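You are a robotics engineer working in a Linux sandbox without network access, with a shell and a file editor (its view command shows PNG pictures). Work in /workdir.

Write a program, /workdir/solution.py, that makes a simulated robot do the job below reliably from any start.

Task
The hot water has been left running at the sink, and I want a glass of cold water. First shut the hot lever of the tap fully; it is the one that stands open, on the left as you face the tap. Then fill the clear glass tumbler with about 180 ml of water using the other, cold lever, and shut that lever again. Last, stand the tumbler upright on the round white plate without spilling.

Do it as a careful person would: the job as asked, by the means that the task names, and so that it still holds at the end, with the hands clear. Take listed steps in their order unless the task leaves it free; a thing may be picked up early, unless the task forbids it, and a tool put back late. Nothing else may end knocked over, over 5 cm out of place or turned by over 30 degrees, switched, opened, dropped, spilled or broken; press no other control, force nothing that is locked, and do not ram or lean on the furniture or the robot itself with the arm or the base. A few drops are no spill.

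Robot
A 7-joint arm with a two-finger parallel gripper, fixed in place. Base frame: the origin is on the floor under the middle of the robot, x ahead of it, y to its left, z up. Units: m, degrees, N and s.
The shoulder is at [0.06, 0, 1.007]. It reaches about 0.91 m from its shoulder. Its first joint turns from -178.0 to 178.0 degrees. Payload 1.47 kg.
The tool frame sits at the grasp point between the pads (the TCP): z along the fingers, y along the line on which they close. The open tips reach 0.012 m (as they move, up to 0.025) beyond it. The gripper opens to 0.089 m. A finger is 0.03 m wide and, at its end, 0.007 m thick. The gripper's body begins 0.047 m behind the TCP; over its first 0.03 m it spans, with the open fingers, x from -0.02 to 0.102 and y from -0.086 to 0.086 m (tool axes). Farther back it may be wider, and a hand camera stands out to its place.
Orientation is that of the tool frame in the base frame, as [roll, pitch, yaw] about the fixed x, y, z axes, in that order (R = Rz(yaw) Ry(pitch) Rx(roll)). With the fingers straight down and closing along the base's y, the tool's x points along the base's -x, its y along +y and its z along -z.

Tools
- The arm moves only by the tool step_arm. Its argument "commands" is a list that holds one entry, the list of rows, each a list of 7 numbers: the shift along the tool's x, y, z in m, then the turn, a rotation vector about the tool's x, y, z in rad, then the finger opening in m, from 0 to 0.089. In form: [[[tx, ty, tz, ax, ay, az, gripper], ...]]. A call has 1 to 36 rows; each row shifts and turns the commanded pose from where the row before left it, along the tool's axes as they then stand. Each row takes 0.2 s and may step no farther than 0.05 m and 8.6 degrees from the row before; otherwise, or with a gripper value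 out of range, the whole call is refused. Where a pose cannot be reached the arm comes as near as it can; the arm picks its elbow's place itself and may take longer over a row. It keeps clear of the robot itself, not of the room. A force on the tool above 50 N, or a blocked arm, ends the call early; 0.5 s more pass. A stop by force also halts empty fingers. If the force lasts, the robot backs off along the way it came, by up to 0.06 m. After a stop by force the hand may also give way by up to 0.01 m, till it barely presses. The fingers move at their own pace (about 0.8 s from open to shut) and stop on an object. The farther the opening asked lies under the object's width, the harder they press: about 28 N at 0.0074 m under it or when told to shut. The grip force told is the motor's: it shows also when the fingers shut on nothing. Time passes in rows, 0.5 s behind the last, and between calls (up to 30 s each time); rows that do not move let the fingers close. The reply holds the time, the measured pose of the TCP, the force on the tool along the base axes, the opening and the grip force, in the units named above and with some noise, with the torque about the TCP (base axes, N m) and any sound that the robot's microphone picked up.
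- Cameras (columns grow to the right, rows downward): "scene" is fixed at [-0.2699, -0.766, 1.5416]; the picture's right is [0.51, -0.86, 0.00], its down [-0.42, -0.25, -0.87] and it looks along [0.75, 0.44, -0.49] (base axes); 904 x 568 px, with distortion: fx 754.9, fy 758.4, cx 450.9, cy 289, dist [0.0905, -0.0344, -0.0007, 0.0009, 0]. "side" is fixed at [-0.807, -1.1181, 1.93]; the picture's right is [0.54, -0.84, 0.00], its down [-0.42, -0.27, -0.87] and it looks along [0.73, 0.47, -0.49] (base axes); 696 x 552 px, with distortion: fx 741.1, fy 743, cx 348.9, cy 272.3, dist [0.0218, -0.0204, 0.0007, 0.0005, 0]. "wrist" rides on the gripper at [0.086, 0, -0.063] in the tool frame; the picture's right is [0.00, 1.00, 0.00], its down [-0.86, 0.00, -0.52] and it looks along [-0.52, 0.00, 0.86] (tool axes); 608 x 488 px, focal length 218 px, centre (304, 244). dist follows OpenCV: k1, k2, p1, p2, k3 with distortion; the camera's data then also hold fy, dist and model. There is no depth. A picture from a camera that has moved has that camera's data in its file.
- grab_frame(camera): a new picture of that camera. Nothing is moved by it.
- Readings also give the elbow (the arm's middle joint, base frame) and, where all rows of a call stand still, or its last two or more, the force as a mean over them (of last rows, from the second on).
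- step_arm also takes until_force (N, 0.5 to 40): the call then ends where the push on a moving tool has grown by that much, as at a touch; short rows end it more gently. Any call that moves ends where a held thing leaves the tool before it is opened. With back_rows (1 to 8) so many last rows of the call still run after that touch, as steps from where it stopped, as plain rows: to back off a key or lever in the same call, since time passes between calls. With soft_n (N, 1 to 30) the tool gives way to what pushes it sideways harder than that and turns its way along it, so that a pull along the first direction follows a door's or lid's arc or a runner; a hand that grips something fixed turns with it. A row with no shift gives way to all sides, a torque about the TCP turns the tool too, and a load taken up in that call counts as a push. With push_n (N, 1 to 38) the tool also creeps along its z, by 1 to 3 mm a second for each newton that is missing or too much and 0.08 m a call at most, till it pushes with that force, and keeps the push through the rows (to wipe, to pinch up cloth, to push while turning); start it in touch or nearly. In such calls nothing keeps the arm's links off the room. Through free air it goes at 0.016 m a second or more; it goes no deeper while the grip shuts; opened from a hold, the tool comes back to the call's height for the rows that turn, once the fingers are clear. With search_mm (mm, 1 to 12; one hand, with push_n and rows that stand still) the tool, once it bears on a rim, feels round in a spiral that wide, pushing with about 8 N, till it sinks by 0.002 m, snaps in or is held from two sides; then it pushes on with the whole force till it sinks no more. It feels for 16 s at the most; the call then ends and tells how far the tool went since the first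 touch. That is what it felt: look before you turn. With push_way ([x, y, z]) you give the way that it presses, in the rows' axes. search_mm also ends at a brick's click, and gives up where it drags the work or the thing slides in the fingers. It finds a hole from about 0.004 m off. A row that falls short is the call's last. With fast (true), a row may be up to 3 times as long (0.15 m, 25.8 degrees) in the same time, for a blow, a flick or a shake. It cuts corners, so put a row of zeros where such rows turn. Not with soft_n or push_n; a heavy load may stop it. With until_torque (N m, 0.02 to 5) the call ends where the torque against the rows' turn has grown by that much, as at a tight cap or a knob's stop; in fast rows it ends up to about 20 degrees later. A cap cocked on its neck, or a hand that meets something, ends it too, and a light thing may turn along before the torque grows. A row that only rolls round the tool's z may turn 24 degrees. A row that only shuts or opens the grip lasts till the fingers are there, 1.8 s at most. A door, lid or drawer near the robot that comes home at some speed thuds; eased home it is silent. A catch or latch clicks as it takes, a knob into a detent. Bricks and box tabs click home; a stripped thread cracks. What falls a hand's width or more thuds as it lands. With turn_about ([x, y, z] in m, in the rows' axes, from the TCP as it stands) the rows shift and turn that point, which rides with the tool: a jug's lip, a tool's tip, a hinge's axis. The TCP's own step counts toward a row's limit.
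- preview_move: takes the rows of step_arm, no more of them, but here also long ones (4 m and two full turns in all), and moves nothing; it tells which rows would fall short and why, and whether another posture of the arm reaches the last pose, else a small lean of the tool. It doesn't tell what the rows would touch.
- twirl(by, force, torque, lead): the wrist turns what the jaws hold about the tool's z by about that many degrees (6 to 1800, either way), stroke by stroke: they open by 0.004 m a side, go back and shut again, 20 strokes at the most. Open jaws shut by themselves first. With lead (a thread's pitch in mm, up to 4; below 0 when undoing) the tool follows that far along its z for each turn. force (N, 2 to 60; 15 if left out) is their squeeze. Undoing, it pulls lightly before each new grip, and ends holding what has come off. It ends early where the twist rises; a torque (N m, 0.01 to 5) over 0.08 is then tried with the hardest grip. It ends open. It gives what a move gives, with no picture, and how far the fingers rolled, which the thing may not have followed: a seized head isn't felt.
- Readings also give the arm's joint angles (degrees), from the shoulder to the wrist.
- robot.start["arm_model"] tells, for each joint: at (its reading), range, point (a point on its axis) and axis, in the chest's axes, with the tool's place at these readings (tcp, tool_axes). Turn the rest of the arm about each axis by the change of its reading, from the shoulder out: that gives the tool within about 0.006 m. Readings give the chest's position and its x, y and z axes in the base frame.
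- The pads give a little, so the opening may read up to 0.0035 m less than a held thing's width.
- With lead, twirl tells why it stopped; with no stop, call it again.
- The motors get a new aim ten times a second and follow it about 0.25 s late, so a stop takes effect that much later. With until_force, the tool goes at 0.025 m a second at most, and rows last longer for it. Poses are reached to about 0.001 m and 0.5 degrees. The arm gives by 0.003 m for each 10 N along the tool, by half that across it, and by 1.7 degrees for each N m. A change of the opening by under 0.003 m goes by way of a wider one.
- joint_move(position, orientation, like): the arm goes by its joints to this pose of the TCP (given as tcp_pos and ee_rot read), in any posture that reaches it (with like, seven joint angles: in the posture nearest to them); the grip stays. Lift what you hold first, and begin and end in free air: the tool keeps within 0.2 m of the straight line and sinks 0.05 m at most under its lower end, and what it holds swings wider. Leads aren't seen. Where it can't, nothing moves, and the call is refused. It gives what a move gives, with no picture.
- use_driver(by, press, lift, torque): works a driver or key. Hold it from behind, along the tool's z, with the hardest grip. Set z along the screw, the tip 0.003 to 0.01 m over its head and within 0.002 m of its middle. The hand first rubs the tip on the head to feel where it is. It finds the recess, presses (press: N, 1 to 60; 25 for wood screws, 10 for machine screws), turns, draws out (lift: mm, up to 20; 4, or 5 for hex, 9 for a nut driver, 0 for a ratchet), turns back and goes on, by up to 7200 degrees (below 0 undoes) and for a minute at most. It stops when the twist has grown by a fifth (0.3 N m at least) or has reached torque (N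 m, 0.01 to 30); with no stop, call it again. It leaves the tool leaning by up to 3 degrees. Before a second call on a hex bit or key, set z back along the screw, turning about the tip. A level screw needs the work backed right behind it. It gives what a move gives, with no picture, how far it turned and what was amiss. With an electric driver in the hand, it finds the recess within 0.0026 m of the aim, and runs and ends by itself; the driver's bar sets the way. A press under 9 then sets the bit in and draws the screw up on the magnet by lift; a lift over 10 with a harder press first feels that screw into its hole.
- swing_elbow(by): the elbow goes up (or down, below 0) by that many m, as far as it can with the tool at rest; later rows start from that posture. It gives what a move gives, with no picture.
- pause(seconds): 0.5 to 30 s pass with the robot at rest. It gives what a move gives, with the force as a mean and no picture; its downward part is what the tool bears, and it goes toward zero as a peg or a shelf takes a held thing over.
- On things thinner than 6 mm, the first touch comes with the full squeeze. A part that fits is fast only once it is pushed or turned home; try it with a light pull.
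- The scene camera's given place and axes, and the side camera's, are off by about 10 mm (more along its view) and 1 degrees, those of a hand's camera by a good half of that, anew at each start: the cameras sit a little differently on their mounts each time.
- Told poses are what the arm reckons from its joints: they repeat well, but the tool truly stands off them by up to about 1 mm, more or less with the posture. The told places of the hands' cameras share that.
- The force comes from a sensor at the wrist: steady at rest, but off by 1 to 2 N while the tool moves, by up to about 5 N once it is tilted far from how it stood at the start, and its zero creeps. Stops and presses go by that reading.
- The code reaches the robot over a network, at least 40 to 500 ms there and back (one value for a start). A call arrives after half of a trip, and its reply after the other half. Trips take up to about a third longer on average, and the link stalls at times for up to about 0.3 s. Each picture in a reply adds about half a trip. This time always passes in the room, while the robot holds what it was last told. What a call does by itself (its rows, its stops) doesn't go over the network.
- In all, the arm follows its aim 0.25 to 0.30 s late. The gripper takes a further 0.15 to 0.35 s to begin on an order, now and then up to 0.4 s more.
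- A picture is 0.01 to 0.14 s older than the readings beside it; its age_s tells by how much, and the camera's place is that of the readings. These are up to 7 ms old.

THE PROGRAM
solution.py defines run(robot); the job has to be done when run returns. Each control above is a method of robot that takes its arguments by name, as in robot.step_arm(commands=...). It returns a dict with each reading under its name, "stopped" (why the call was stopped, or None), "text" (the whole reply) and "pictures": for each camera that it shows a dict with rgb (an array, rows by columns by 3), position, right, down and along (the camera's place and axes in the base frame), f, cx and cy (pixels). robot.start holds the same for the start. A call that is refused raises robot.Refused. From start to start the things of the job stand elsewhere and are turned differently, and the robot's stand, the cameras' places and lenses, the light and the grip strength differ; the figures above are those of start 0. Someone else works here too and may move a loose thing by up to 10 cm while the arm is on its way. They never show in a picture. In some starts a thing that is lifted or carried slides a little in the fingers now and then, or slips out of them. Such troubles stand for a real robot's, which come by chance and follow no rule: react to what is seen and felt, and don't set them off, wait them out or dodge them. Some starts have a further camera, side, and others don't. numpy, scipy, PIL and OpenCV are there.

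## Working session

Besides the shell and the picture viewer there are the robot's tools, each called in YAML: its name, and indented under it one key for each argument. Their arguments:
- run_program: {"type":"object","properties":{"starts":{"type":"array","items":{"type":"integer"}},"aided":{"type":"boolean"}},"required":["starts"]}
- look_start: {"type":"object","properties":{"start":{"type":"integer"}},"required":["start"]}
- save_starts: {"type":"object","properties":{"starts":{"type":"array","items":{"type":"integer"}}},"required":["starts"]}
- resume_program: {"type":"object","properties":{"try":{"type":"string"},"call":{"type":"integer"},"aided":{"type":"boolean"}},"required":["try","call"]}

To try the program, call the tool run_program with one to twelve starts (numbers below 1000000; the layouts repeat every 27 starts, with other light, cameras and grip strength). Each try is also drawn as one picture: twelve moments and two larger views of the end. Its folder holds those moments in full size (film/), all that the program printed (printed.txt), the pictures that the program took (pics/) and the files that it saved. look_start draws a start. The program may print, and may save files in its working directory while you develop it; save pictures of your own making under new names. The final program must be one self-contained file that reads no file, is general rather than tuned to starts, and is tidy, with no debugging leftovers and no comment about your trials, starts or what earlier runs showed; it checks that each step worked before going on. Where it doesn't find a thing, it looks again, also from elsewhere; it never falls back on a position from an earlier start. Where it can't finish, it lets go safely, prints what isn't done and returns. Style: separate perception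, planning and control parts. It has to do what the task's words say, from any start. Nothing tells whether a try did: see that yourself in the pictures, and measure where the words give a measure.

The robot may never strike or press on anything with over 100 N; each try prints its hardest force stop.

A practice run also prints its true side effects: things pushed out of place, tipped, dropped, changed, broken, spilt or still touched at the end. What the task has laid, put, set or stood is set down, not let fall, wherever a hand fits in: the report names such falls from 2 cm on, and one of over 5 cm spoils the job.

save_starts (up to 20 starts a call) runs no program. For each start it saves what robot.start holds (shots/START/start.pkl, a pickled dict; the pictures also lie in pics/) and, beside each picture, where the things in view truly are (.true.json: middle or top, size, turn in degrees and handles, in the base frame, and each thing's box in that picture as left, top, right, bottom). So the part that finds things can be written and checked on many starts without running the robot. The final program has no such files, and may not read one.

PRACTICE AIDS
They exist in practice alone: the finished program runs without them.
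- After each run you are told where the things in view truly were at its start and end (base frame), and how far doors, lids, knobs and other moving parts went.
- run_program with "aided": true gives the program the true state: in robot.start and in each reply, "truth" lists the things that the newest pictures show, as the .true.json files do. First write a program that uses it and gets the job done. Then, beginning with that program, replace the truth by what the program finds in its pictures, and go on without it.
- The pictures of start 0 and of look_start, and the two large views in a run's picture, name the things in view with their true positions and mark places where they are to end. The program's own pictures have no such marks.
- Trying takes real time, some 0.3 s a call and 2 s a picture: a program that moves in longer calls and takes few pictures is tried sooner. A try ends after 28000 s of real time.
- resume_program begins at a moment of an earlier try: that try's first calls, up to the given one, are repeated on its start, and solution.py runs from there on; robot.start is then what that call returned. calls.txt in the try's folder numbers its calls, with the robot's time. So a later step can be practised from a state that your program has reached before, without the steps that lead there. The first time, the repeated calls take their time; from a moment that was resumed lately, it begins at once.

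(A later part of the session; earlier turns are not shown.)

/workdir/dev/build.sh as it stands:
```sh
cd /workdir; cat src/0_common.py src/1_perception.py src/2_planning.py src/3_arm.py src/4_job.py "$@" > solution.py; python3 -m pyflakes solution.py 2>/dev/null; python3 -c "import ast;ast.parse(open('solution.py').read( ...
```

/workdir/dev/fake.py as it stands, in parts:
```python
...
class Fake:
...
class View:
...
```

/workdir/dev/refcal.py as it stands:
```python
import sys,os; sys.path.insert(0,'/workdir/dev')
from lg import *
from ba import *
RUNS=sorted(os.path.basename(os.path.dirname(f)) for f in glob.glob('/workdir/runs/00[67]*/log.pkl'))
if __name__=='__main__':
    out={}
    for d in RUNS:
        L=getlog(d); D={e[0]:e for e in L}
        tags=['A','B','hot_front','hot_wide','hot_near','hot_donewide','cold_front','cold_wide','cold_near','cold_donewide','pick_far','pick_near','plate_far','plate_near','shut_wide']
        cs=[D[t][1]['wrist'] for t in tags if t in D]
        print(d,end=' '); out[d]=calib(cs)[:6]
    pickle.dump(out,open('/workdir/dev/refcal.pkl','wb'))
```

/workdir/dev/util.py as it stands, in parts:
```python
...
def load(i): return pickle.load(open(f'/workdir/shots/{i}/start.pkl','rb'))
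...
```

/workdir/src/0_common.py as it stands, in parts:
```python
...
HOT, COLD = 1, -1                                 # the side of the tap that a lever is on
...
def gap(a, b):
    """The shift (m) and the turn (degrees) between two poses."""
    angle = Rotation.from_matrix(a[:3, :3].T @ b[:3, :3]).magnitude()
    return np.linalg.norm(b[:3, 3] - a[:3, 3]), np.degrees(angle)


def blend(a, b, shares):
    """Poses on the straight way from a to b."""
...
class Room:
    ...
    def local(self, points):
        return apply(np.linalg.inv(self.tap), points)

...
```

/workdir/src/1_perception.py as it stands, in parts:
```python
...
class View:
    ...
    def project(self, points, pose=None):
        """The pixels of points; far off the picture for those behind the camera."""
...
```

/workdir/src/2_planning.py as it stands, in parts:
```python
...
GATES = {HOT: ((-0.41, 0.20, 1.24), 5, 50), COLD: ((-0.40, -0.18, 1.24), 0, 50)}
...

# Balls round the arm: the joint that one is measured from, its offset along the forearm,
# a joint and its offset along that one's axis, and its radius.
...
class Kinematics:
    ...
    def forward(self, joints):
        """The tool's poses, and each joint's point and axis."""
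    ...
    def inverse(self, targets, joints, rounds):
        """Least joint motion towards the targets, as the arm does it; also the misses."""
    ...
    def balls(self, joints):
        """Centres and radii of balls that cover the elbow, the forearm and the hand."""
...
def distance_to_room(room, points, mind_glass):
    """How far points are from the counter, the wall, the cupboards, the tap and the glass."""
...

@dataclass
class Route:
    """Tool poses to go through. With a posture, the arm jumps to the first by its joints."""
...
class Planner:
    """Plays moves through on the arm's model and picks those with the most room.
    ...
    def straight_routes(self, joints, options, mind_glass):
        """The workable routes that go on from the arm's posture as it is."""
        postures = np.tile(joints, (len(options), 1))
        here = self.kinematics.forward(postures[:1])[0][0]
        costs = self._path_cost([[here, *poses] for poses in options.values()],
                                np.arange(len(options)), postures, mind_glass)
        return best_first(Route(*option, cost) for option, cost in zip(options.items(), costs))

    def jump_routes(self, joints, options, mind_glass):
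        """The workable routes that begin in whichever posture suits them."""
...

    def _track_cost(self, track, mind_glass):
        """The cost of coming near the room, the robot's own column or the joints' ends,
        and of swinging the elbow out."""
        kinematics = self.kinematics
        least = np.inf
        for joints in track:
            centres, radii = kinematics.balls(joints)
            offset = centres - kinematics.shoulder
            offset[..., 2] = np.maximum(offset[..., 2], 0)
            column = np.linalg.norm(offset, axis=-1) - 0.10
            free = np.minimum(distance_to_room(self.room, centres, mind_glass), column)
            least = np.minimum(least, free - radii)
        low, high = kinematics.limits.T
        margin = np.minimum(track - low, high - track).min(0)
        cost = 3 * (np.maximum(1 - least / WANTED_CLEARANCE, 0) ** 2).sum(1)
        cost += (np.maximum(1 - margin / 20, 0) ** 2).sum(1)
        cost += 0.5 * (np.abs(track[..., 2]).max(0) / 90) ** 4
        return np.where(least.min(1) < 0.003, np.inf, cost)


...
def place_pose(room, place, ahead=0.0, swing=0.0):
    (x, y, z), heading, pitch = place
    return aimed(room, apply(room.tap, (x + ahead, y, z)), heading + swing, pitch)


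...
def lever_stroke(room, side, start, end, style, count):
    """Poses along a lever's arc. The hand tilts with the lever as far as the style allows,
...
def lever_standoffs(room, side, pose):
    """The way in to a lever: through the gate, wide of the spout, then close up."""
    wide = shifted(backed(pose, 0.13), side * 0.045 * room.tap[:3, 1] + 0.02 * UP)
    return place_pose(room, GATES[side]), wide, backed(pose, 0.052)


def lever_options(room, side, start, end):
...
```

View /workdir/v/q.png

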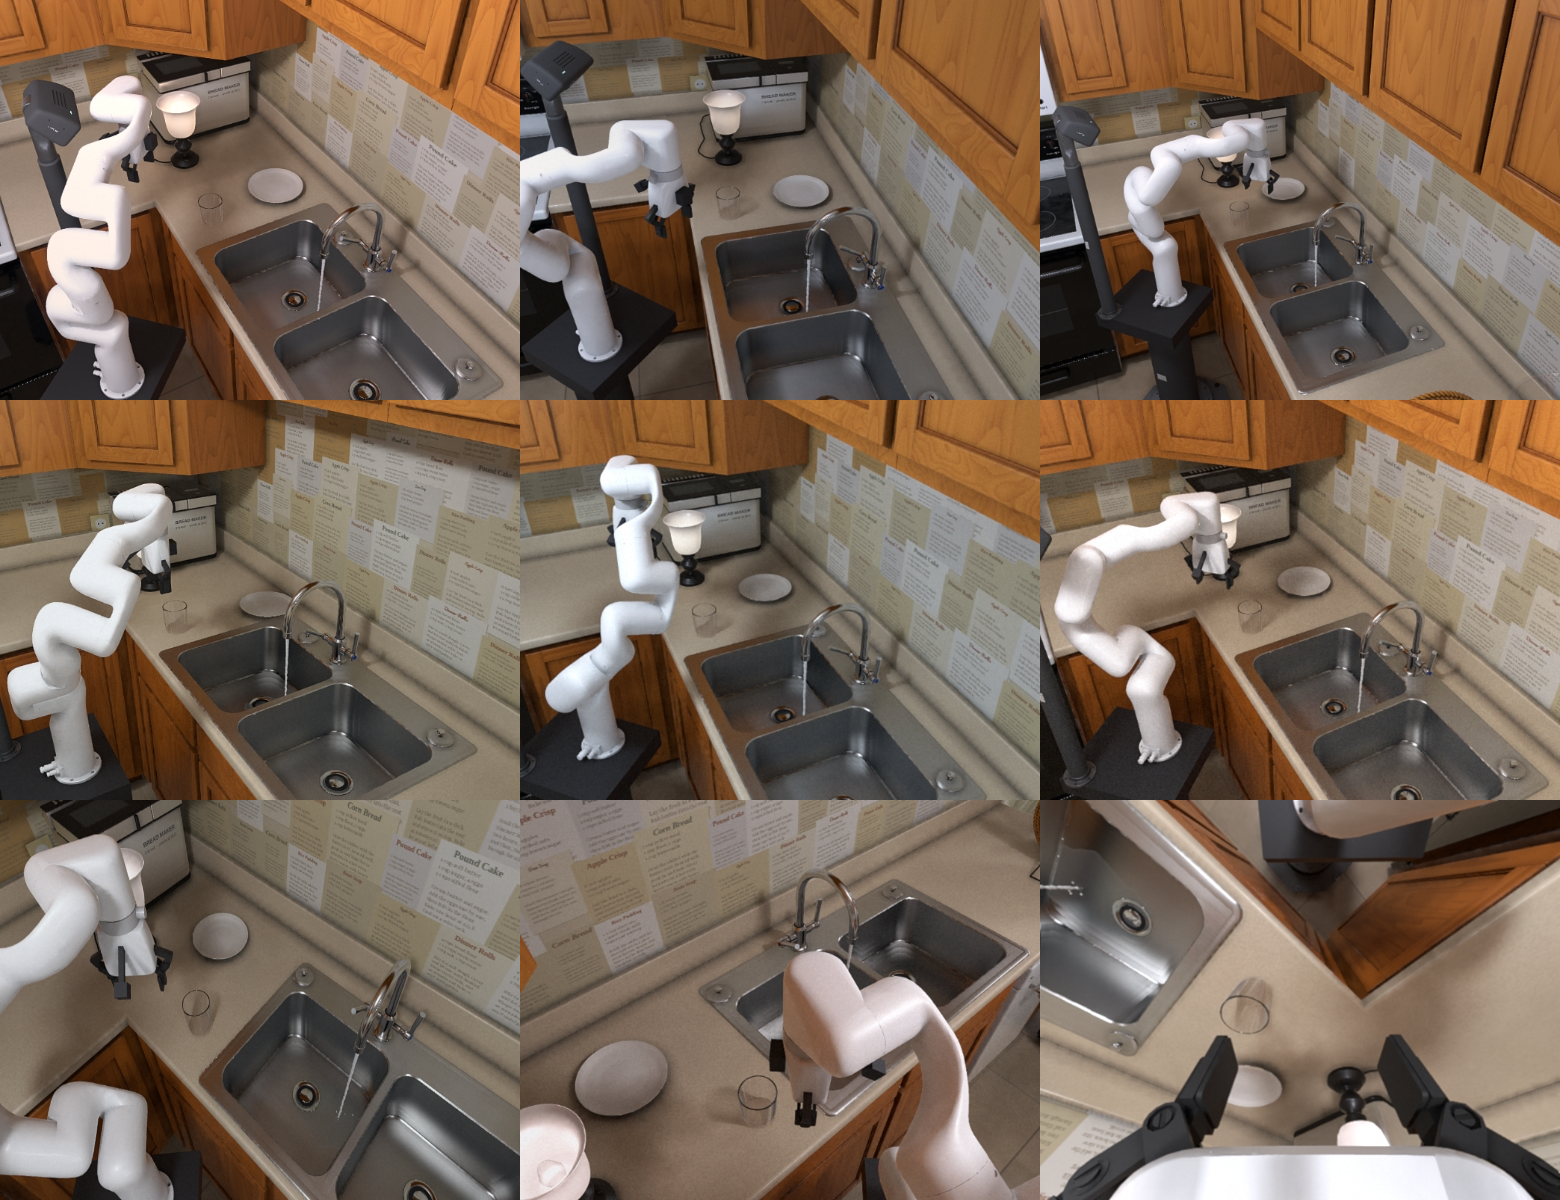

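```bash
cd /workdir/dev; cat > /tmp/t6.py <<'EOF'
import sys; sys.path.insert(0,'/workdir/dev')
from lib import *
def tri(obs,x0):
    V=[(View(load(i)['pictures']['side']),np.array(p,float)) for i,p in obs]
    f=lambda x: np.concatenate([v.project(x)-p*[v.image.shape[1]/520,v.image.shape[0]/400] for v,p in V])
    r=least_squares(f,x0); print(r.x,np.abs(r.fun).max())
tri([(16,(67,315)),(35,(35,375)),(20,(5,350))],[-.2,.2,.74])
tri([(16,(30,165)),(11,(45,108)),(3,(50,160))],[-.2,.2,1.3])
tri([(16,(36,125)),(11,(38,65)),(3,(50,115))],[-.2,.2,1.3])
EOF
python3 /tmp/t6.py
```

```text
[-0.1035  0.1915  0.7361] 5.943477353009541
[-0.1085  0.1905  1.3998] 7.140107619932081
[-0.0628  0.1748  1.5396] 5.761711497904571
```

```bash
cd /workdir && python3 - <<'EOF'
p='src/2_planning.py'; s=open(p).read()
old=s[s.index('    def _track_cost'):s.index('        low, high = kinematics.limits.T')]
new='''    def _track_cost(self, track, mind_glass):
        """The cost of coming near the room, the robot's own stand or the joints' ends,
        and of swinging the elbow out."""
        kinematics = self.kinematics
        least = np.inf
        for joints in track:
            centres, radii = kinematics.balls(joints)
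            free = np.minimum(distance_to_room(self.room, centres, mind_glass),
                              distance_to_stand(centres - kinematics.shoulder))
            least = np.minimum(least, free - radii)
'''
s=s.replace(old,new)
s=s.replace('''@dataclass
class Route:''','''def distance_to_stand(offsets):
    """How far points, given from the shoulder, are from the robot's own upright parts."""
    distances = []
    for *top, radius in STAND:
        from_top = offsets - top
        from_top[..., 2] = np.maximum(from_top[..., 2], 0)
        distances.append(np.linalg.norm(from_top, axis=-1) - radius)
    return np.min(distances, axis=0)


@dataclass
class Route:''')
s=s.replace('''# Balls round the arm''','''# The robot's column and the mast behind it: their tops, from the shoulder, and their radii.
STAND = ((0, 0, 0, 0.10), (-0.165, 0.19, 0.55, 0.03))
# Balls round the arm''')
open(p,'w').write(s)
EOF
cd dev; cat > t_hot4.py <<'EOF'
from fake import *
import fake
np.set_printoptions(precision=1,suppress=True,linewidth=220)
def explain(R,q,poses):
    K=R.K; q=np.array([q],float); tr=[q[0]]; a=K.forward(q)[0][0]
    for b in poses:
        n=int(np.ceil(max(gap(a,b)[0]/.025,gap(a,b)[1]/5))) or 1
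        for t in blend(a,b,np.arange(1,n+1)/n): q=K.inverse(t[None],q,4)[0]; tr.append(q[0])
        a=b
    tr=np.array(tr); C,r=K.balls(tr); d=(distance_to_room(R.room,C,True)-r).min(0); s=(distance_to_stand(C-K.shoulder)-r).min(0)
    m=np.minimum(tr-K.limits[:,0],K.limits[:,1]-tr).min(0)
    return 'room '+' '.join('%d:%.0f'%(k,1e3*x) for k,x in enumerate(d) if x<.035)+' | stand '+' '.join('%d:%.0f'%(k,1e3*x) for k,x in enumerate(s) if x<.035)+' | lim j%d %.0f jerk %.0f j3 %.0f end %s'%(m.argmin()+1,m.min(),np.abs(np.diff(tr,axis=0)).max(),np.abs(tr[:,2]).max(),tr[-1].round().astype(int))
if __name__=='__main__':
  for i in map(int,sys.argv[1:]):
    R=Fake(i); P=Planner(R.K,R.room); g=place_pose(R.room,GATES[COLD]); b=np.degrees(np.arctan2(g[1,3],g[0,3]-.06))
    q=R.K.inverse(g[None],np.array([[b,-40,0,125,0,60,0.]]),40)[0][0]
    print(i,'shoulder',R.room.local(R.K.shoulder).round(2).tolist(),'q',q.round())
    for side,a,e in ((HOT,60,-12),(COLD,0,22),(COLD,20,-12)):
        o=lever_options(R.room,side,a,e); S=P.straight_routes(q,o,True); J=P.jump_routes(q,o,True); print('  ',side,a,len(S),len(J))
        seen=[]
        for r in S[:1]+J:
            if r.posture is not None:
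                if any(np.abs(r.posture-s).max()<25 for s in seen) or len(seen)>1: continue
                seen.append(r.posture)
            print('     ',r.choice,'%.1f'%r.cost,None if r.posture is None else r.posture.round().astype(int),explain(R,q if r.posture is None else r.posture,r.poses))
EOF
(timeout 550 python3 t_hot4.py 0 1 2 3 4 > /tmp/a.txt 2>&1 &) ; timeout 550 python3 t_hot4.py 6 14 16 18 21; sleep 5; cat /tmp/a.txt
```

```text
6 shoulder [-0.7, 0.18, 1.01] q [-66. -19. -36. 100.  23.  74. -60.]
   1 60 0 8
      (30, 34, 12) 3.1 [ 19 -69 -15 128 -44  89  39] room 9:22 | stand  | lim j5 31 jerk 10 j3 98 end [ 37 -73 -15 127 -53 101  47]
   -1 0 10 181
      (20, 34, 12) 0.6 None room 7:34 | stand  | lim j7 63 jerk 6 j3 40 end [-70 -18 -34 100  25  74 -61]
      (20, 34, 12) 1.0 [-91 -15 -18  99  32  77 -66] room 7:33 | stand  | lim j7 63 jerk 7 j3 18 end [-97 -15 -13  99  33  78 -67]
      (20, 34, 12) 1.1 [-59 -21 -41 100  20  73 -58] room 7:34 | stand  | lim j7 63 jerk 7 j3 50 end [-62 -20 -39 100  21  73 -59]
   -1 20 6 131
      (20, 34, 12) 0.8 None room 7:31 | stand  | lim j7 64 jerk 6 j3 50 end [-56 -22 -43 101  18  72 -57]
      (20, 34, 12) 1.1 [-91 -15 -18  99  32  77 -66] room 7:31 | stand  | lim j7 64 jerk 7 j3 24 end [-83 -16 -24 100  29  76 -65]
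      (20, 34, 12) 1.4 [-139  -15   21   98   44   84  -74] room 7:31 | stand  | lim j1 36 jerk 7 j3 41 end [-126  -14   10   99   40   82  -72]
14 shoulder [-0.79, 0.13, 1.01] q [-61. -15. -28. 100.  22.  65. -50.]
   1 60 0 13
      (30, 34, 12) 3.4 [ 32 -55 -29 120 -53  81  44] room 9:22 | stand  | lim j5 36 jerk 9 j3 115 end [ 42 -60 -30 119 -59  88  47]
      (40, 34, 12) 4.5 [ -4 -44 -16 123 -28  63  25] room 9:27 | stand  | lim j7 2 jerk 26 j3 23 end [-15 -43 -10 124 -19  60  19]
   -1 0 8 131
      (20, 34, 12) 0.7 None room 7:34 | stand  | lim j4 54 jerk 8 j3 32 end [-68 -15 -23 100  24  66 -51]
      (20, 34, 12) 1.1 [-61 -15 -28 100  22  65 -50] room 7:34 | stand  | lim j4 54 jerk 8 j3 32 end [-68 -15 -23 100  24  66 -51]
      (20, 34, 12) 1.1 [-90 -13  -5 100  31  68 -55] room 7:35 | stand  | lim j4 55 jerk 9 j3 22 end [-104  -13    7   99   34   70  -57]
   -1 20 2 70
      (20, 34, 12) 0.9 None room 7:32 | stand  | lim j4 44 jerk 9 j3 43 end [-48 -18 -38 101  17  64 -46]
      (20, 34, 12) 1.2 [-85 -13  -9 100  30  68 -54] room 7:32 | stand  | lim j4 45 jerk 9 j3 19 end [-73 -14 -19 100  26  66 -52]
      (20, 34, 12) 1.3 [-55 -16 -33 101  20  64 -48] room 7:32 | stand  | lim j4 44 jerk 9 j3 50 end [-42 -20 -42 101  14  63 -44]
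16 shoulder [-0.69, 0.28, 1.01] q [-77.   7. -46.  77.  44.  88. -75.]
   1 60 0 20
      (30, 34, 12) 3.6 [  0 -72 -22 127 -37  83  17] room 9:22 | stand  | lim j5 33 jerk 14 j3 105 end [ 14 -77 -21 125 -46  93  25]
   -1 0 4 84
      (20, 34, 12) 0.8 None room 7:33 | stand  | lim j4 41 jerk 10 j3 46 end [-79   7 -44  77  44  88 -75]
      (20, 34, 12) 1.2 [-78   7 -45  77  44  88 -75] room 7:33 | stand  | lim j4 41 jerk 10 j3 45 end [-79   7 -43  77  43  88 -75]
      (20, 34, 12) 1.2 [-106    5  -14   78   40   86  -73] room 7:33 | stand  | lim j4 42 jerk 10 j3 14 end [-110    5   -9   78   39   85  -73]
   -1 20 0 41
      (20, 34, 12) 2.2 [-136    5   20   78   36   84  -71] room 7:31 | stand  | lim j4 25 jerk 19 j3 36 end [-125    5    7   78   37   85  -72]
      (20, 34, 12) 3.1 [  3 -51 -68  79 -29  81 -34] room 3:31 | stand  | lim j4 26 jerk 20 j3 96 end [  3 -51 -68  79 -29  81 -34]
18 shoulder [-0.74, 0.13, 1.01] q [-63. -22. -29. 105.  19.  67. -51.]
   1 60 0 11
      (30, 34, 12) 3.1 [ 30 -61 -21 124 -50  86  46] room 9:22 | stand  | lim j5 33 jerk 8 j3 108 end [ 43 -65 -22 123 -58  95  51]
      (40, 42, 12) 10.2 [ -4 -53 -12 127 -27  69  28] room 6:6 7:33 9:22 13:32 14:14 15:28 | stand  | lim j7 5 jerk 35 j3 47 end [ -6 -52 -11 127 -26  68  27]
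   -1 0 10 173
      (20, 34, 12) 0.7 None room 7:33 | stand  | lim j7 65 jerk 7 j3 36 end [-68 -21 -26 105  22  68 -53]
      (20, 34, 12) 1.0 [-83 -19 -15 104  28  70 -57] room 7:33 | stand  | lim j7 65 jerk 8 j3 15 end [-91 -19  -8 104  31  72 -59]
      (20, 34, 12) 1.2 [-54 -24 -35 105  15  66 -48] room 7:33 | stand  | lim j7 66 jerk 8 j3 47 end [-58 -23 -32 105  17  67 -49]
   -1 20 6 138
      (20, 34, 12) 0.9 None room 7:31 | stand  | lim j7 67 jerk 7 j3 49 end [-50 -26 -37 105  12  66 -46]
      (20, 34, 12) 1.2 [-83 -19 -15 104  28  70 -57] room 7:31 | stand  | lim j7 66 jerk 7 j3 24 end [-72 -21 -23 105  24  69 -54]
      (20, 34, 12) 1.4 [-130  -20   21  103   43   79  -67] room 7:31 | stand  | lim j1 45 jerk 8 j3 40 end [-113  -18    8  104   38   75  -63]
21 shoulder [-0.79, -0.05, 1.01] q [ 37. -37. -11. 120.   7.  58. -21.]
   1 60 1 43
      (20, 42, 12) 10.2 None room 6:26 9:18 11:30 14:31 15:35 | stand 0:8 4:27 | lim j3 15 jerk 13 j3 160 end [-62  27 160 110 -40  70  53]
      (30, 34, 22) 2.2 [ 96 -25  -5 111 -30  64  47] room 9:26 16:32 | stand  | lim j7 20 jerk 13 j3 15 end [ 72 -26  11 112 -19  61  39]
      (30, 34, 12) 2.7 [123 -28 -23 110 -42  71  55] room 9:22 | stand  | lim j7 25 jerk 23 j3 42 end [ 99 -25  -7 111 -31  65  48]
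   -1 0 16 179
      (30, 34, 12) 0.8 None room  | stand  | lim j4 56 jerk 10 j3 33 end [ 28 -36  -5 120  13  59 -26]
      (30, 34, 12) 1.1 [ 19 -35   0 120  19  60 -31] room  | stand  | lim j4 58 jerk 12 j3 11 end [  5 -36   8 119  28  63 -37]
      (20, 42, 12) 1.7 [ 54 -40 -21 120  -6  58 -11] room 7:31 14:32 | stand  | lim j4 58 jerk 12 j3 52 end [ 46 -38 -17 120   0  57 -16]
   -1 20 7 80
      (20, 42, 12) 1.2 None room 7:31 10:33 14:31 | stand  | lim j4 58 jerk 9 j3 46 end [ 55 -40 -22 120  -7  58 -10]
      (30, 34, 12) 1.2 [ 19 -35   0 120  19  60 -31] room  | stand  | lim j4 57 jerk 9 j3 26 end [ 36 -36 -11 120   7  58 -21]
      (30, 34, 12) 1.4 [-14 -38  19 118  39  69 -45] room  | stand  | lim j4 59 jerk 10 j3 32 end [  7 -36   7 119  27  63 -36]
0 shoulder [-0.74, 0.23, 1.01] q [-70.  -1. -39.  86.  35.  78. -66.]
   1 60 0 30
      (30, 34, 12) 3.3 [ 13 -66 -24 125 -44  81  27] room 9:22 | stand  | lim j5 33 jerk 11 j3 109 end [ 25 -71 -24 124 -52  90  34]
      (10, 34, 12) 4.1 [-13 -57 -19 128 -25  68  11] room 9:18 | stand  | lim j4 37 jerk 23 j3 44 end [-12 -58 -19 127 -25  69  12]
   -1 0 4 85
      (20, 34, 12) 0.8 None room 7:33 | stand  | lim j4 45 jerk 10 j3 39 end [-73  -1 -36  86  35  78 -66]
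      (20, 34, 12) 1.2 [-70  -1 -39  86  35  78 -66] room 7:33 | stand  | lim j4 45 jerk 10 j3 39 end [-73  -1 -36  86  35  78 -66]
      (20, 34, 12) 1.2 [-99  -1 -11  86  36  78 -67] room 7:34 | stand  | lim j4 46 jerk 10 j3 13 end [-106   -1   -4   86   36   78  -67]
   -1 20 2 60
      (20, 34, 12) 1.4 None room 7:31 | stand  | lim j4 30 jerk 17 j3 46 end [-63  -2 -46  86  35  78 -66]
      (20, 34, 12) 1.7 [-107   -1   -2   86   36   78  -67] room 7:32 | stand  | lim j4 32 jerk 16 j3 14 end [-100   -1  -10   86   36   78  -67]
      (20, 34, 12) 1.8 [-79  -1 -30  86  36  78 -66] room 7:31 | stand  | lim j4 30 jerk 16 j3 37 end [-72  -1 -37  86  35  78 -66]
1 shoulder [-0.78, 0.04, 1.01] q [-13. -31. -20. 114.  12.  61. -36.]
   1 60 6 98
      (30, 34, 12) 6.0 None room 9:22 | stand 0:8 2:31 | lim j1 37 jerk 14 j3 126 end [-10 -44  24 122  12  60   7]
      (40, 34, 12) 2.5 [ 47 -39  -8 121 -29  65  38] room 6:34 9:27 | stand  | lim j7 15 jerk 14 j3 11 end [ 30 -38   1 121 -18  61  30]
      (30, 34, 12) 3.6 [ 93 -49 -28 117 -57  86  57] room 9:22 | stand  | lim j1 13 jerk 8 j3 116 end [102 -53 -30 116 -62  93  60]
   -1 0 12 215
      (30, 34, 12) 0.7 None room  | stand  | lim j7 62 jerk 8 j3 36 end [-19 -30 -16 114  16  62 -38]
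      (30, 34, 12) 1.1 [-22 -30 -14 114  17  62 -40] room  | stand  | lim j7 62 jerk 9 j3 23 end [-29 -29  -9 114  22  63 -43]
      (30, 34, 12) 1.1 [-47 -28   3 113  31  67 -49] room  | stand  | lim j7 63 jerk 10 j3 26 end [-62 -29  13 112  38  71 -54]
   -1 20 8 173
      (30, 34, 12) 1.0 None room  | stand  | lim j4 59 jerk 11 j3 57 end [  4 -35 -30 115   0  60 -27]
      (30, 34, 12) 1.2 [-33 -28  -7 114  24  64 -44] room  | stand  | lim j4 60 jerk 9 j3 24 end [-19 -30 -16 114  16  62 -38]
      (30, 34, 12) 1.3 [-73 -30  19 112  43  74 -58] room  | stand  | lim j4 62 jerk 8 j3 36 end [-55 -28   8 113  34  69 -52]
2 shoulder [-0.78, 0.14, 1.01] q [-17. -17. -29. 101.  22.  66. -51.]
   1 60 5 94
      (30, 34, 12) 8.3 None room 9:22 | stand 0:16 | lim j1 21 jerk 36 j3 140 end [-12 -47  13 126  14  61  -8]
      (30, 34, 12) 3.3 [ 75 -58 -26 122 -52  82  43] room 9:22 | stand  | lim j1 30 jerk 9 j3 113 end [ 86 -62 -27 121 -58  90  48]
      (20, 42, 12) 4.9 [ 28 -46  -9 126 -18  61  18] room 6:20 7:32 9:18 11:30 14:31 15:35 | stand  | lim j4 45 jerk 28 j3 22 end [  1 -46   6 126   3  59   1]
   -1 0 8 169
      (20, 34, 12) 0.7 None room 7:33 | stand  | lim j4 61 jerk 8 j3 33 end [-23 -16 -25 101  24  67 -53]
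      (20, 34, 12) 1.1 [-17 -17 -29 101  22  66 -51] room 7:33 | stand  | lim j4 61 jerk 8 j3 33 end [-23 -16 -25 101  24  67 -53]
      (20, 34, 12) 1.1 [-42 -14  -9 100  30  69 -57] room 7:34 | stand  | lim j4 62 jerk 9 j3 14 end [-54 -14   0 100  33  71 -58]
   -1 20 2 94
      (20, 34, 12) 0.8 None room 7:31 | stand  | lim j4 53 jerk 8 j3 45 end [ -5 -19 -38 101  17  65 -48]
      (20, 34, 12) 1.2 [-42 -14  -9 100  30  69 -57] room 7:31 | stand  | lim j4 54 jerk 8 j3 18 end [-31 -15 -18 101  27  68 -54]
      (20, 34, 12) 1.2 [-17 -17 -29 101  22  66 -51] room 7:31 | stand  | lim j4 53 jerk 8 j3 45 end [ -5 -19 -38 101  17  65 -48]
3 shoulder [-0.79, 0.1, 1.01] q [ 31. -21. -25. 106.  18.  63. -44.]
   1 60 8 97
      (30, 34, 12) 5.6 None room 9:22 | stand  | lim j3 39 jerk 23 j3 136 end [ 33 -43  18 123  14  59  -2]
      (30, 34, 12) 3.2 [ 88 -42 -14 122 -28  63  30] room 9:22 | stand  | lim j7 13 jerk 26 j3 27 end [ 78 -40  -8 123 -21  60  24]
      (20, 42, 12) 4.4 [ 60 -40   3 123  -7  58  14] room 6:20 9:18 11:30 14:31 15:35 | stand  | lim j4 48 jerk 21 j3 47 end [ 33 -43  18 123  14  59  -2]
   -1 0 10 132
      (20, 34, 12) 0.7 None room 7:34 | stand  | lim j4 61 jerk 8 j3 31 end [ 23 -20 -20 105  21  64 -46]
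      (20, 34, 12) 1.1 [  8 -18  -8 105  27  66 -51] room 7:34 | stand  | lim j4 62 jerk 10 j3 15 end [ -5 -18   2 104  32  68 -53]
      (20, 34, 12) 1.2 [ 38 -22 -31 106  14  62 -42] room 7:34 | stand  | lim j4 60 jerk 8 j3 41 end [ 33 -21 -26 106  17  63 -44]
   -1 20 4 51
      (20, 34, 12) 0.9 None room 7:31 | stand  | lim j4 53 jerk 8 j3 45 end [ 45 -24 -35 106  11  61 -39]
      (20, 34, 12) 1.2 [  8 -18  -8 105  27  66 -51] room 7:32 | stand  | lim j4 54 jerk 8 j3 19 end [ 21 -19 -18 105  22  64 -47]
      (20, 34, 12) 1.3 [-32 -20  22 104  41  73 -59] room 7:34 | stand  | lim j4 56 jerk 8 j3 40 end [-11 -18   7 104  34  68 -55]
4 shoulder [-0.73, 0.04, 1.01] q [-16. -38. -20. 118.  11.  65. -37.]
   1 60 0 70
      (30, 34, 12) 2.6 [ 48 -45  -4 124 -29  70  41] room 9:22 | stand  | lim j7 17 jerk 15 j3 11 end [ 39 -45   0 125 -23  68  37]
      (30, 34, 12) 3.2 [ 94 -53 -22 121 -55  92  62] room 6:33 9:22 | stand  | lim j1 23 jerk 8 j3 109 end [105 -57 -24 120 -61 100  66]
   -1 0 14 230
      (30, 34, 12) 0.7 None room  | stand  | lim j4 57 jerk 8 j3 43 end [-22 -37 -17 118  15  66 -40]
      (30, 34, 12) 1.1 [-17 -38 -20 118  11  65 -38] room  | stand  | lim j4 57 jerk 8 j3 41 end [-23 -37 -16 118  15  66 -41]
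      (30, 34, 12) 1.8 [ 37 -62 -38 116 -36  75  -1] room  | stand  | lim j2 38 jerk 7 j3 96 end [ 34 -61 -38 116 -34  73  -3]
   -1 20 8 185
      (20, 42, 12) 1.2 None room 7:30 10:33 14:31 | stand  | lim j4 59 jerk 9 j3 53 end [ -1 -43 -28 118  -1  64 -28]
      (30, 34, 12) 1.3 [-35 -35  -9 118  23  68 -47] room  | stand 0:32 | lim j4 59 jerk 8 j3 27 end [-22 -37 -17 118  15  66 -41]
      (30, 34, 12) 1.8 [ 37 -62 -38 116 -36  75  -1] room  | stand  | lim j2 36 jerk 6 j3 94 end [ 37 -63 -38 116 -37  75   0]
```

```bash
cd /workdir/dev; cat > t_hot5.py <<'EOF'
from t_hot4 import *
for i in map(int,sys.argv[1:]):
    R=Fake(i); P=Planner(R.K,R.room); g=place_pose(R.room,GATES[COLD]); b=np.degrees(np.arctan2(g[1,3],g[0,3]-.06))
    q=R.K.inverse(g[None],np.array([[b,-40,0,125,0,60,0.]]),40)[0][0]
    print(i,'shoulder',R.room.local(R.K.shoulder).round(2).tolist(),'q',q.round())
    for st in product((10,20,30),(34,42),(12,0,-10)):
        s=lever_stroke(R.room,HOT,60,-12,st,5); poses=[*lever_standoffs(R.room,HOT,s[0]),*s,*lever_standoffs(R.room,HOT,s[-1])[::-1]]
        r=P.straight_routes(q,{st:poses},True)
        print('   ',st,'%.1f'%r[0].cost if r else 'inf',explain(R,q,poses))
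EOF
(timeout 550 python3 t_hot5.py 18 2 > /tmp/a.txt 2>&1 &) ; timeout 550 python3 t_hot5.py 16 6; sleep 3; cat /tmp/a.txt; grep -n "stopped 5[13]" -A1 ../runs/011_start43/printed.txt | cut -c150-
```

```text
16 shoulder [-0.69, 0.28, 1.01] q [-77.   7. -46.  77.  44.  88. -75.]
    (10, 34, 12) inf room 9:18 | stand 0:1 1:-55 3:-4 | lim j3 0 jerk 41 j3 175 end [  98   56 -175  128   27   76  -40]
    (10, 34, 0) inf room 9:14 11:29 | stand 0:1 1:-55 3:-4 | lim j4 40 jerk 30 j3 58 end [-16 -67 -21 128 -25  76   6]
    (10, 34, -10) inf room 9:17 11:28 12:33 | stand 0:-67 1:-55 2:12 3:-4 | lim j4 45 jerk 9 j3 46 end [-45 -59 -13 130  -1  70 -16]
    (10, 42, 12) inf room 9:16 11:30 | stand 0:1 1:-55 3:-4 | lim j3 1 jerk 23 j3 174 end [  84   56 -174  127   35   82  -48]
    (10, 42, 0) inf room 9:16 11:28 12:33 | stand 0:-54 1:-55 2:20 3:-4 | lim j4 46 jerk 11 j3 46 end [-42 -60 -14 130  -4  70 -13]
    (10, 42, -10) inf room 6:31 9:22 11:27 12:31 15:33 | stand 0:-55 1:-55 2:9 3:-4 | lim j4 49 jerk 7 j3 46 end [-60 -57  -7 129  11  71 -26]
    (20, 34, 12) inf room 6:30 7:3 9:19 | stand 0:1 1:-55 3:-4 | lim j3 0 jerk 31 j3 175 end [ 159   41 -175  107  168  -72 -175]
    (20, 34, 0) inf room 9:14 11:28 12:35 | stand 0:1 1:-55 3:-4 | lim j3 0 jerk 14 j3 175 end [  86   56 -175  127   34   81  -47]
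    (20, 34, -10) inf room 9:14 11:24 12:29 15:32 | stand 0:1 1:-55 3:-4 | lim j3 0 jerk 19 j3 175 end [  99   56 -175  128   26   76  -40]
    (20, 42, 12) inf room 9:18 11:30 14:31 15:35 | stand 0:1 1:-55 3:-4 | lim j3 0 jerk 24 j3 175 end [  86   56 -175  127   34   81  -47]
    (20, 42, 0) inf room 9:13 11:25 12:30 14:31 15:29 | stand 0:1 1:-55 3:-4 | lim j4 46 jerk 18 j3 50 end [-10 -69 -21 128 -30  78  10]
    (20, 42, -10) inf room 9:20 11:21 12:25 13:30 14:31 15:22 | stand 0:-12 1:-55 3:-4 | lim j4 49 jerk 7 j3 46 end [-31 -62 -17 129 -13  71  -5]
    (30, 34, 12) inf room 7:-0 9:22 | stand 0:1 1:-55 3:-4 | lim j3 0 jerk 34 j3 175 end [ 158   41 -175  107  169  -72 -175]
    (30, 34, 0) inf room 9:17 11:28 12:35 15:35 | stand 0:1 1:-55 3:-4 | lim j3 0 jerk 24 j3 175 end [  87   56 -175  127   33   81  -46]
    (30, 34, -10) inf room 9:12 11:21 12:26 15:27 | stand 0:1 1:-55 3:-4 | lim j3 0 jerk 16 j3 175 end [ 100   56 -175  129   25   76  -39]
    (30, 42, 12) inf room 9:20 11:32 14:23 15:30 | stand 0:1 1:-55 3:-4 | lim j3 0 jerk 41 j3 175 end [  89   56 -175  128   33   80  -46]
    (30, 42, 0) inf room 9:12 11:23 12:28 14:23 15:23 | stand 0:1 1:-55 3:-4 | lim j3 0 jerk 23 j3 175 end [ 101   56 -175  129   25   75  -39]
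    (30, 42, -10) inf room 9:15 11:16 12:19 13:24 14:23 15:15 | stand 0:1 1:-55 3:-4 | lim j2 49 jerk 12 j3 46 end [-15 -67 -21 128 -26  76   7]
6 shoulder [-0.7, 0.18, 1.01] q [-66. -19. -36. 100.  23.  74. -60.]
    (10, 34, 12) inf room 6:-5 9:18 | stand 0:-7 1:-62 3:-13 | lim j4 28 jerk 21 j3 47 end [-16 -63  -9 131 -20  72  17]
    (10, 34, 0) inf room 7:14 9:14 11:29 | stand 0:-7 1:-62 3:-13 | lim j5 0 jerk 25 j3 57 end [ -30  -32   -5  101  174  -71 -175]
    (10, 34, -10) inf room 6:-11 9:17 11:28 12:33 | stand 0:-11 1:-62 2:33 3:-13 | lim j4 44 jerk 13 j3 40 end [-28 -61  -5 132 -10  70   8]
    (10, 42, 12) inf room 6:-5 9:16 11:30 | stand 0:-71 1:-62 2:-2 3:-13 | lim j4 34 jerk 31 j3 52 end [-54 -61   4 132  11  70 -11]
    (10, 42, 0) inf room 6:-1 9:16 11:28 12:33 | stand 0:-79 1:-62 2:-6 3:-13 | lim j4 43 jerk 13 j3 40 end [-45 -61   1 132   4  69  -5]
    (10, 42, -10) inf room 6:-5 9:22 11:27 12:31 15:33 | stand 0:-74 1:-62 2:-3 3:-13 | lim j4 47 jerk 9 j3 39 end [-54 -61   4 132  11  70 -11]
    (20, 34, 12) inf room 9:19 | stand 0:-58 1:-62 2:4 3:-13 | lim j3 0 jerk 19 j3 175 end [ 122   61 -175  132   14   71  -14]
    (20, 34, 0) inf room 7:13 9:14 11:28 12:35 | stand 0:-7 1:-62 3:-13 | lim j5 0 jerk 29 j3 36 end [ -31  -32   -4  101  175  -71 -175]
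    (20, 34, -10) inf room 6:24 9:14 11:24 12:29 15:32 | stand 0:-7 1:-62 3:-13 | lim j4 44 jerk 12 j3 38 end [ -5 -64 -12 130 -28  76  24]
    (20, 42, 12) inf room 6:26 9:18 11:30 14:31 15:35 | stand 0:-7 1:-62 3:-13 | lim j4 34 jerk 26 j3 52 end [-21 -62  -7 131 -16  71  13]
    (20, 42, 0) inf room 6:27 9:13 11:25 12:30 14:31 15:29 | stand 0:-7 1:-62 3:-13 | lim j4 43 jerk 20 j3 37 end [-17 -62  -9 131 -19  72  16]
    (20, 42, -10) inf room 6:24 9:20 11:21 12:25 13:30 14:31 15:22 | stand 0:-43 1:-62 2:11 3:-13 | lim j4 48 jerk 8 j3 36 end [-35 -61  -3 132  -4  69   2]
    (30, 34, 12) inf room 9:22 | stand 0:-7 1:-62 3:-13 | lim j3 4 jerk 20 j3 171 end [ 109   63 -171  131   24   74  -23]
    (30, 34, 0) inf room 7:8 9:17 11:28 12:35 15:35 | stand 0:-7 1:-62 3:-13 | lim j3 0 jerk 44 j3 175 end [ 145   32 -175  101  175  -71 -175]
    (30, 34, -10) inf room 9:12 11:21 12:26 15:27 | stand 0:-7 1:-62 3:-13 | lim j4 44 jerk 20 j3 71 end [ 23 -70 -16 128 -46  91  41]
    (30, 42, 12) inf room 6:27 9:20 11:32 14:23 15:30 | stand 0:-7 1:-62 3:-13 | lim j4 33 jerk 19 j3 57 end [ 16 -69 -15 128 -42  87  37]
    (30, 42, 0) inf room 6:25 9:12 11:23 12:28 14:23 15:23 | stand 0:-7 1:-62 3:-13 | lim j4 42 jerk 20 j3 52 end [ 14 -68 -15 129 -41  86  36]
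    (30, 42, -10) inf room 6:18 9:15 11:16 12:19 13:24 14:23 15:15 | stand 0:-7 1:-62 3:-13 | lim j4 48 jerk 13 j3 36 end [-24 -62  -7 132 -14  71  11]
18 shoulder [-0.74, 0.13, 1.01] q [-63. -22. -29. 105.  19.  67. -51.]
    (10, 34, 12) inf room 7:18 9:18 | stand 0:-21 1:-41 3:29 | lim j5 0 jerk 47 j3 47 end [ -39  -22    6   94  175  -68 -172]
    (10, 34, 0) inf room 9:24 | stand 0:-21 1:-43 3:29 | lim j1 0 jerk 33 j3 142 end [-66 -55  16 128  23  67 -14]
    (10, 34, -10) inf room 6:-11 7:21 9:17 11:28 12:33 | stand 0:-48 1:-41 3:29 | lim j4 50 jerk 11 j3 48 end [-44 -51   7 129   4  63   2]
    (10, 42, 12) inf room 9:20 | stand 0:-21 1:-41 3:29 | lim j1 0 jerk 43 j3 149 end [-83 -59  21 126  36  73 -24]
    (10, 42, 0) inf room 6:-9 9:16 11:28 12:33 | stand 0:-29 1:-41 3:29 | lim j4 49 jerk 13 j3 51 end [-61 -54  14 128  18  65 -10]
    (10, 42, -10) inf room 6:-7 9:22 11:27 12:31 15:33 | stand 0:-50 1:-41 3:29 | lim j4 52 jerk 7 j3 40 end [-51 -52  10 128  10  63  -3]
    (20, 34, 12) inf room 0:16 1:-28 2:-6 3:-49 4:-20 5:-42 6:-47 7:-50 8:-35 9:-28 10:-28 11:-50 12:-45 13:-45 14:-45 15:-27 16:-28 | stand 0:-52 1:-52 2:5 3:1 | lim j1 0 jerk 35 j3 97 end [ 175  117   97   -3  169  -95 -175]
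    (20, 34, 0) inf room 9:24 | stand 0:-21 1:-41 3:29 | lim j1 0 jerk 34 j3 136 end [-63 -54  15 128  20  66 -12]
    (20, 34, -10) inf room 6:19 9:14 11:24 12:29 15:32 | stand 0:-21 1:-41 3:29 | lim j4 50 jerk 8 j3 46 end [-30 -51   0 129  -7  63  11]
    (20, 42, 12) inf room 9:26 14:31 | stand 0:-21 1:-41 3:29 | lim j1 0 jerk 28 j3 141 end [-75 -57  19 127  30  70 -19]
    (20, 42, 0) inf room 6:17 9:13 11:25 12:30 14:31 15:29 | stand 0:-50 1:-41 3:29 | lim j4 49 jerk 12 j3 50 end [-45 -51   7 129   6  63   1]
    (20, 42, -10) inf room 6:19 9:20 11:21 12:25 13:30 14:31 15:22 | stand 0:-29 1:-41 3:29 | lim j4 52 jerk 6 j3 38 end [-35 -51   3 129  -3  62   7]
    (30, 34, 12) inf room 6:31 7:11 9:22 | stand 0:-21 1:-41 3:29 | lim j5 0 jerk 33 j3 72 end [ -42  -22    8   94  175  -68 -174]
    (30, 34, 0) inf room 9:25 | stand 0:-41 1:-41 3:29 | lim j1 0 jerk 34 j3 132 end [-56 -53  12 128  15  64  -7]
    (30, 34, -10) inf room 6:22 9:12 11:21 12:26 15:27 | stand 0:-21 1:-41 3:29 | lim j4 49 jerk 11 j3 45 end [-19 -51  -5 128 -16  64  18]
    (30, 42, 12) inf room 9:30 14:23 | stand 0:-21 1:-42 3:29 | lim j1 0 jerk 26 j3 128 end [-67 -55  17 128  23  67 -14]
    (30, 42, 0) inf room 6:14 9:12 11:23 12:28 14:23 15:23 | stand 0:-29 1:-41 3:29 | lim j4 48 jerk 14 j3 49 end [-35 -51   3 129  -3  62   7]
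    (30, 42, -10) inf room 6:17 9:15 11:16 12:19 13:24 14:23 15:15 | stand 0:-21 1:-41 3:29 | lim j4 52 jerk 9 j3 36 end [-24 -51  -3 128 -12  63  15]
2 shoulder [-0.78, 0.14, 1.01] q [-17. -17. -29. 101.  22.  66. -51.]
    (10, 34, 12) inf room 6:12 9:18 | stand 0:18 | lim j1 0 jerk 44 j3 169 end [-148   46  169  125  -21   62   20]
    (10, 34, 0) inf room 6:18 9:14 11:29 | stand 0:20 | lim j1 0 jerk 39 j3 172 end [-119   53  157  123  -42   74   36]
    (10, 34, -10) inf room 6:-11 7:33 9:17 11:28 12:33 | stand 0:20 | lim j4 53 jerk 10 j3 38 end [  1 -46   6 126   4  59   1]
    (10, 42, 12) inf room 6:24 9:16 11:30 | stand 0:19 | lim j1 0 jerk 28 j3 173 end [-155   46  173  126  -15   61   16]
    (10, 42, 0) inf room 6:-6 9:16 11:28 12:33 | stand 0:20 | lim j4 53 jerk 12 j3 40 end [-13 -47  13 126  15  61  -9]
    (10, 42, -10) inf room 6:-4 9:22 11:27 12:31 15:33 | stand 0:21 | lim j4 55 jerk 6 j3 33 end [ -5 -46   9 126   8  60  -3]
    (20, 34, 12) inf room 6:32 9:19 | stand 0:17 | lim j1 17 jerk 43 j3 156 end [-114   54  156  123  -45   76   39]
    (20, 34, 0) inf room 9:14 11:30 | stand 0:14 | lim j1 0 jerk 36 j3 173 end [-17 -48  15 126  18  62 -11]
    (20, 34, -10) 4.2 room 6:22 9:14 11:24 12:29 15:32 | stand 0:20 | lim j4 53 jerk 9 j3 37 end [ 18 -45  -4 126 -10  60  11]
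    (20, 42, 12) 11.9 room 6:33 9:18 11:30 14:31 15:35 | stand 0:19 | lim j1 4 jerk 28 j3 166 end [-141   48  166  125  -27   65   24]
    (20, 42, 0) 4.7 room 6:21 9:13 11:25 12:30 14:31 15:29 | stand 0:20 | lim j4 53 jerk 11 j3 39 end [  3 -45   5 126   2  59   2]
    (20, 42, -10) 4.7 room 6:22 9:20 11:21 12:25 13:30 14:31 15:22 | stand 0:21 | lim j4 55 jerk 5 j3 31 end [ 11 -45   0 126  -4  59   7]
    (30, 34, 12) inf room 9:22 | stand 0:16 | lim j1 21 jerk 36 j3 140 end [-12 -47  13 126  14  61  -8]
    (30, 34, 0) inf room 9:17 11:30 15:35 | stand 0:19 | lim j1 0 jerk 28 j3 170 end [-12 -47  13 126  15  61  -8]
    (30, 34, -10) 4.8 room 6:27 9:12 11:21 12:26 15:27 | stand 0:20 | lim j4 53 jerk 10 j3 37 end [ 29 -46 -10 126 -19  62  19]
    (30, 42, 12) 10.8 room 9:20 11:32 14:23 15:30 | stand 0:18 | lim j1 7 jerk 28 j3 159 end [-123   52  159  124  -39   72   34]
    (30, 42, 0) 6.0 room 6:21 9:12 11:23 12:28 14:23 15:23 | stand 0:20 | lim j4 52 jerk 11 j3 40 end [ 13 -45  -1 126  -6  59   8]
    (30, 42, -10) 7.3 room 6:24 9:15 11:16 12:19 13:24 14:23 15:15 | stand 0:21 | lim j4 55 jerk 8 j3 30 end [ 23 -46  -6 126 -14  61  14]
long as the tool got [0.5, 1.5, 0.3] [-41  23 -21 102  31  10 -34]
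ong as the tool got [0.2, 0.7, 0.0] [-41  23 -21 102  31  10 -33]
```

```bash
cd /workdir/dev; cat > t_gate.py <<'EOF'
from t_hot4 import *
import pickle
GS=[((x,y,z),h,p) for x in (-.38,-.33,-.28) for y in (.18,.24,.30) for z in (1.13,1.20) for p in (50,65,80) for h in (-15,10)]
ST=[(20,42,12),(20,42,0),(20,42,-10),(20,34,-10),(30,34,12),(30,34,0)]
for i in map(int,sys.argv[1:]):
    R=Fake(i); P=Planner(R.K,R.room); g=place_pose(R.room,GATES[COLD]); b=np.degrees(np.arctan2(g[1,3],g[0,3]-.06))
    q=R.K.inverse(g[None],np.array([[b,-40,0,125,0,60,0.]]),40)[0][0]; out=np.full((len(GS),len(ST)),np.inf)
    for n,st in enumerate(ST):
        s=lever_stroke(R.room,HOT,60,-12,st,5); a=lever_standoffs(R.room,HOT,s[0])[1:]; e=lever_standoffs(R.room,HOT,s[-1])[:0:-1]
        o={k:[place_pose(R.room,G),*a,*s,*e,place_pose(R.room,G),g] for k,G in enumerate(GS)}
        for r in P.straight_routes(q,o,True): out[r.choice,n]=r.cost
    pickle.dump((GS,ST,out),open(f'/tmp/gate{i}.pkl','wb')); print(i,np.min(out,0),flush=True)
EOF
python3 - <<'EOF'
from fake import *
seen={}
for i in range(27):
    R=Fake(i); k=(*R.room.local(R.K.shoulder)[:2].round(2).tolist(),round(np.degrees(np.arctan2(R.room.tap[1,0],R.room.tap[0,0])))); seen.setdefault(k,[]).append(i)
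for k in sorted(seen): print(k,seen[k])
EOF
(timeout 560 python3 t_gate.py 0 1 2 3 4 5 > /tmp/a.txt 2>&1 &) ; timeout 560 python3 t_gate.py 6 14 16 18 21 15; sleep 8; cat /tmp/a.txt
```

```text
(-0.79, -0.05, 45) [21]
(-0.79, 0.1, 45) [3, 11, 17]
(-0.79, 0.13, -45) [14, 26]
(-0.78, -0.01, 0) [15]
(-0.78, 0.04, 0) [1, 10, 12, 13, 25]
(-0.78, 0.09, 0) [23]
(-0.78, 0.14, 0) [2, 20]
(-0.74, 0.03, -45) [24]
(-0.74, 0.05, 45) [5]
(-0.74, 0.13, -45) [18]
(-0.74, 0.23, -45) [0, 8, 9, 19, 22]
(-0.73, 0.04, 0) [4]
(-0.7, 0.18, -45) [6, 7]
(-0.69, 0.28, -45) [16]
6 [ 3.6  5.2  4.8  5.3 10.9  5.7]
14 [4.5 3.4 3.7 3.2 3.3 4. ]
16 [12.8  4.2  3.8 10.9  inf  7.6]
18 [inf 3.9 4.1 3.4 inf inf]
21 [3.3 4.8 5.6 4.4 2.  3.6]
15 [3.8 4.8 5.3 4.3 2.9 3.7]
0 [inf 3.6 3.7 3.5 2.4 8.1]
1 [4.3 4.3 4.7 3.9 3.  4. ]
2 [8.  3.4 3.7 3.3 4.7 4.6]
3 [4.  3.6 4.  3.3 2.7 4. ]
4 [6.1 5.3 5.1 4.6 3.6 5.1]
5 [6.  4.8 4.9 4.3 inf 6. ]
```

```bash
cd /workdir/dev; cat > t_gate2.py <<'EOF'
import pickle,numpy as np
np.set_printoptions(precision=1,suppress=True,linewidth=200)
I=[0,1,2,3,4,5,6,14,15,16,18,21]; D=[pickle.load(open(f'/tmp/gate{i}.pkl','rb')) for i in I]; GS,ST=D[0][:2]; C=np.array([d[2] for d in D])
best=C.min(2); cnt=(C<8).sum(2); score=np.minimum(best,12).mean(0)
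print(I)
for g in np.argsort(score)[:14]: print(GS[g],best[:,g],cnt[:,g],C[:,g].argmin(1))
EOF
python3 t_gate2.py
```

```text
[0, 1, 2, 3, 4, 5, 6, 14, 15, 16, 18, 21]
((-0.28, 0.24, 1.13), 10, 80) [2.5 3.2 3.4 3.4 4.6 4.3 3.9 3.3 3.  4.5 3.5 2.1] [3 6 4 6 5 4 3 6 6 1 3 6] [4 4 3 3 3 3 0 3 4 2 3 4]
((-0.28, 0.18, 1.13), 10, 80) [3.1 3.4 3.3 3.3 4.6 4.3 3.6 3.2 3.2 4.5 3.5 2.2] [3 6 5 6 6 3 4 6 6 2 3 6] [4 4 3 3 3 3 0 3 4 2 3 4]
((-0.28, 0.18, 1.13), 10, 65) [3.6 4.  3.3 3.3 4.2 4.4 4.3 3.2 3.8 3.8 3.4 2.1] [2 6 5 5 6 5 4 5 6 2 3 6] [1 3 3 3 4 3 0 3 5 2 3 4]
((-0.28, 0.18, 1.2), 10, 65) [3.7 3.9 3.3 3.3 4.4 4.3 4.  3.2 3.8 4.2 3.4 2.1] [3 6 5 5 6 4 3 5 6 2 3 6] [4 3 3 3 4 3 0 3 5 2 3 4]
((-0.33, 0.18, 1.13), 10, 80) [3.1 4.  3.4 3.3 4.7 4.4 4.  3.3 4.1 4.1 3.5 2.2] [3 6 5 5 6 4 3 5 6 1 3 6] [4 3 3 3 3 3 0 3 5 2 3 4]
((-0.28, 0.24, 1.2), 10, 65) [2.7 4.  3.4 3.3 4.5 4.4 5.  3.3 3.8 4.2 3.5 2.1] [3 5 5 6 6 4 4 5 6 2 3 6] [4 3 3 3 4 3 0 3 5 2 3 4]
((-0.28, 0.24, 1.13), 10, 65) [2.6 4.  3.3 3.3 4.3 4.4 5.9 3.3 3.7 3.9 3.5 2. ] [3 5 5 6 6 5 4 5 6 2 3 6] [4 5 3 3 4 3 0 3 5 2 3 4]
((-0.28, 0.3, 1.13), 10, 80) [4.5 3.1 3.4 3.4 4.7 4.4 4.5 3.4 2.9 4.5 3.6 2.2] [2 6 4 6 5 4 3 6 6 2 3 6] [2 4 3 4 3 3 0 3 4 2 3 4]
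((-0.28, 0.18, 1.13), -15, 65) [3.7 4.1 3.4 3.1 4.6 4.6 4.6 3.4 3.8 3.9 3.6 2. ] [2 5 5 6 6 5 4 6 6 2 3 6] [1 5 3 4 4 3 0 3 5 2 3 4]
((-0.28, 0.18, 1.13), -15, 80) [5.  3.  3.4 3.4 4.7 4.4 4.2 3.4 2.9 5.  3.6 2.2] [2 6 4 6 5 3 4 6 6 1 3 6] [2 4 3 4 3 3 0 3 4 2 3 4]
((-0.33, 0.24, 1.13), 10, 80) [2.6 4.1 3.4 3.4 4.8 4.4 5.3 3.3 4.1 4.1 3.5 2.2] [3 5 5 6 6 4 4 5 6 2 3 6] [4 3 3 3 3 3 0 3 5 2 3 4]
((-0.33, 0.18, 1.2), 10, 80) [2.8 4.  3.4 3.4 4.7 4.4 4.4 3.3 4.2 5.  3.6 2.4] [3 5 5 5 5 4 3 4 6 1 3 6] [4 3 3 3 3 3 0 3 5 2 3 4]
((-0.28, 0.24, 1.13), -15, 80) [5.  3.  3.5 3.2 4.8 4.5 4.6 3.5 2.9 5.  3.6 2.2] [2 6 5 6 5 3 4 6 6 1 3 6] [2 4 3 4 3 3 0 3 4 2 3 4]
((-0.28, 0.3, 1.2), 10, 65) [2.5 4.1 3.4 3.4 4.9 4.5 6.3 3.3 3.8 4.3 3.6 2.1] [3 6 5 6 5 4 3 5 6 2 3 6] [4 3 3 3 3 3 0 3 5 2 3 4]
```

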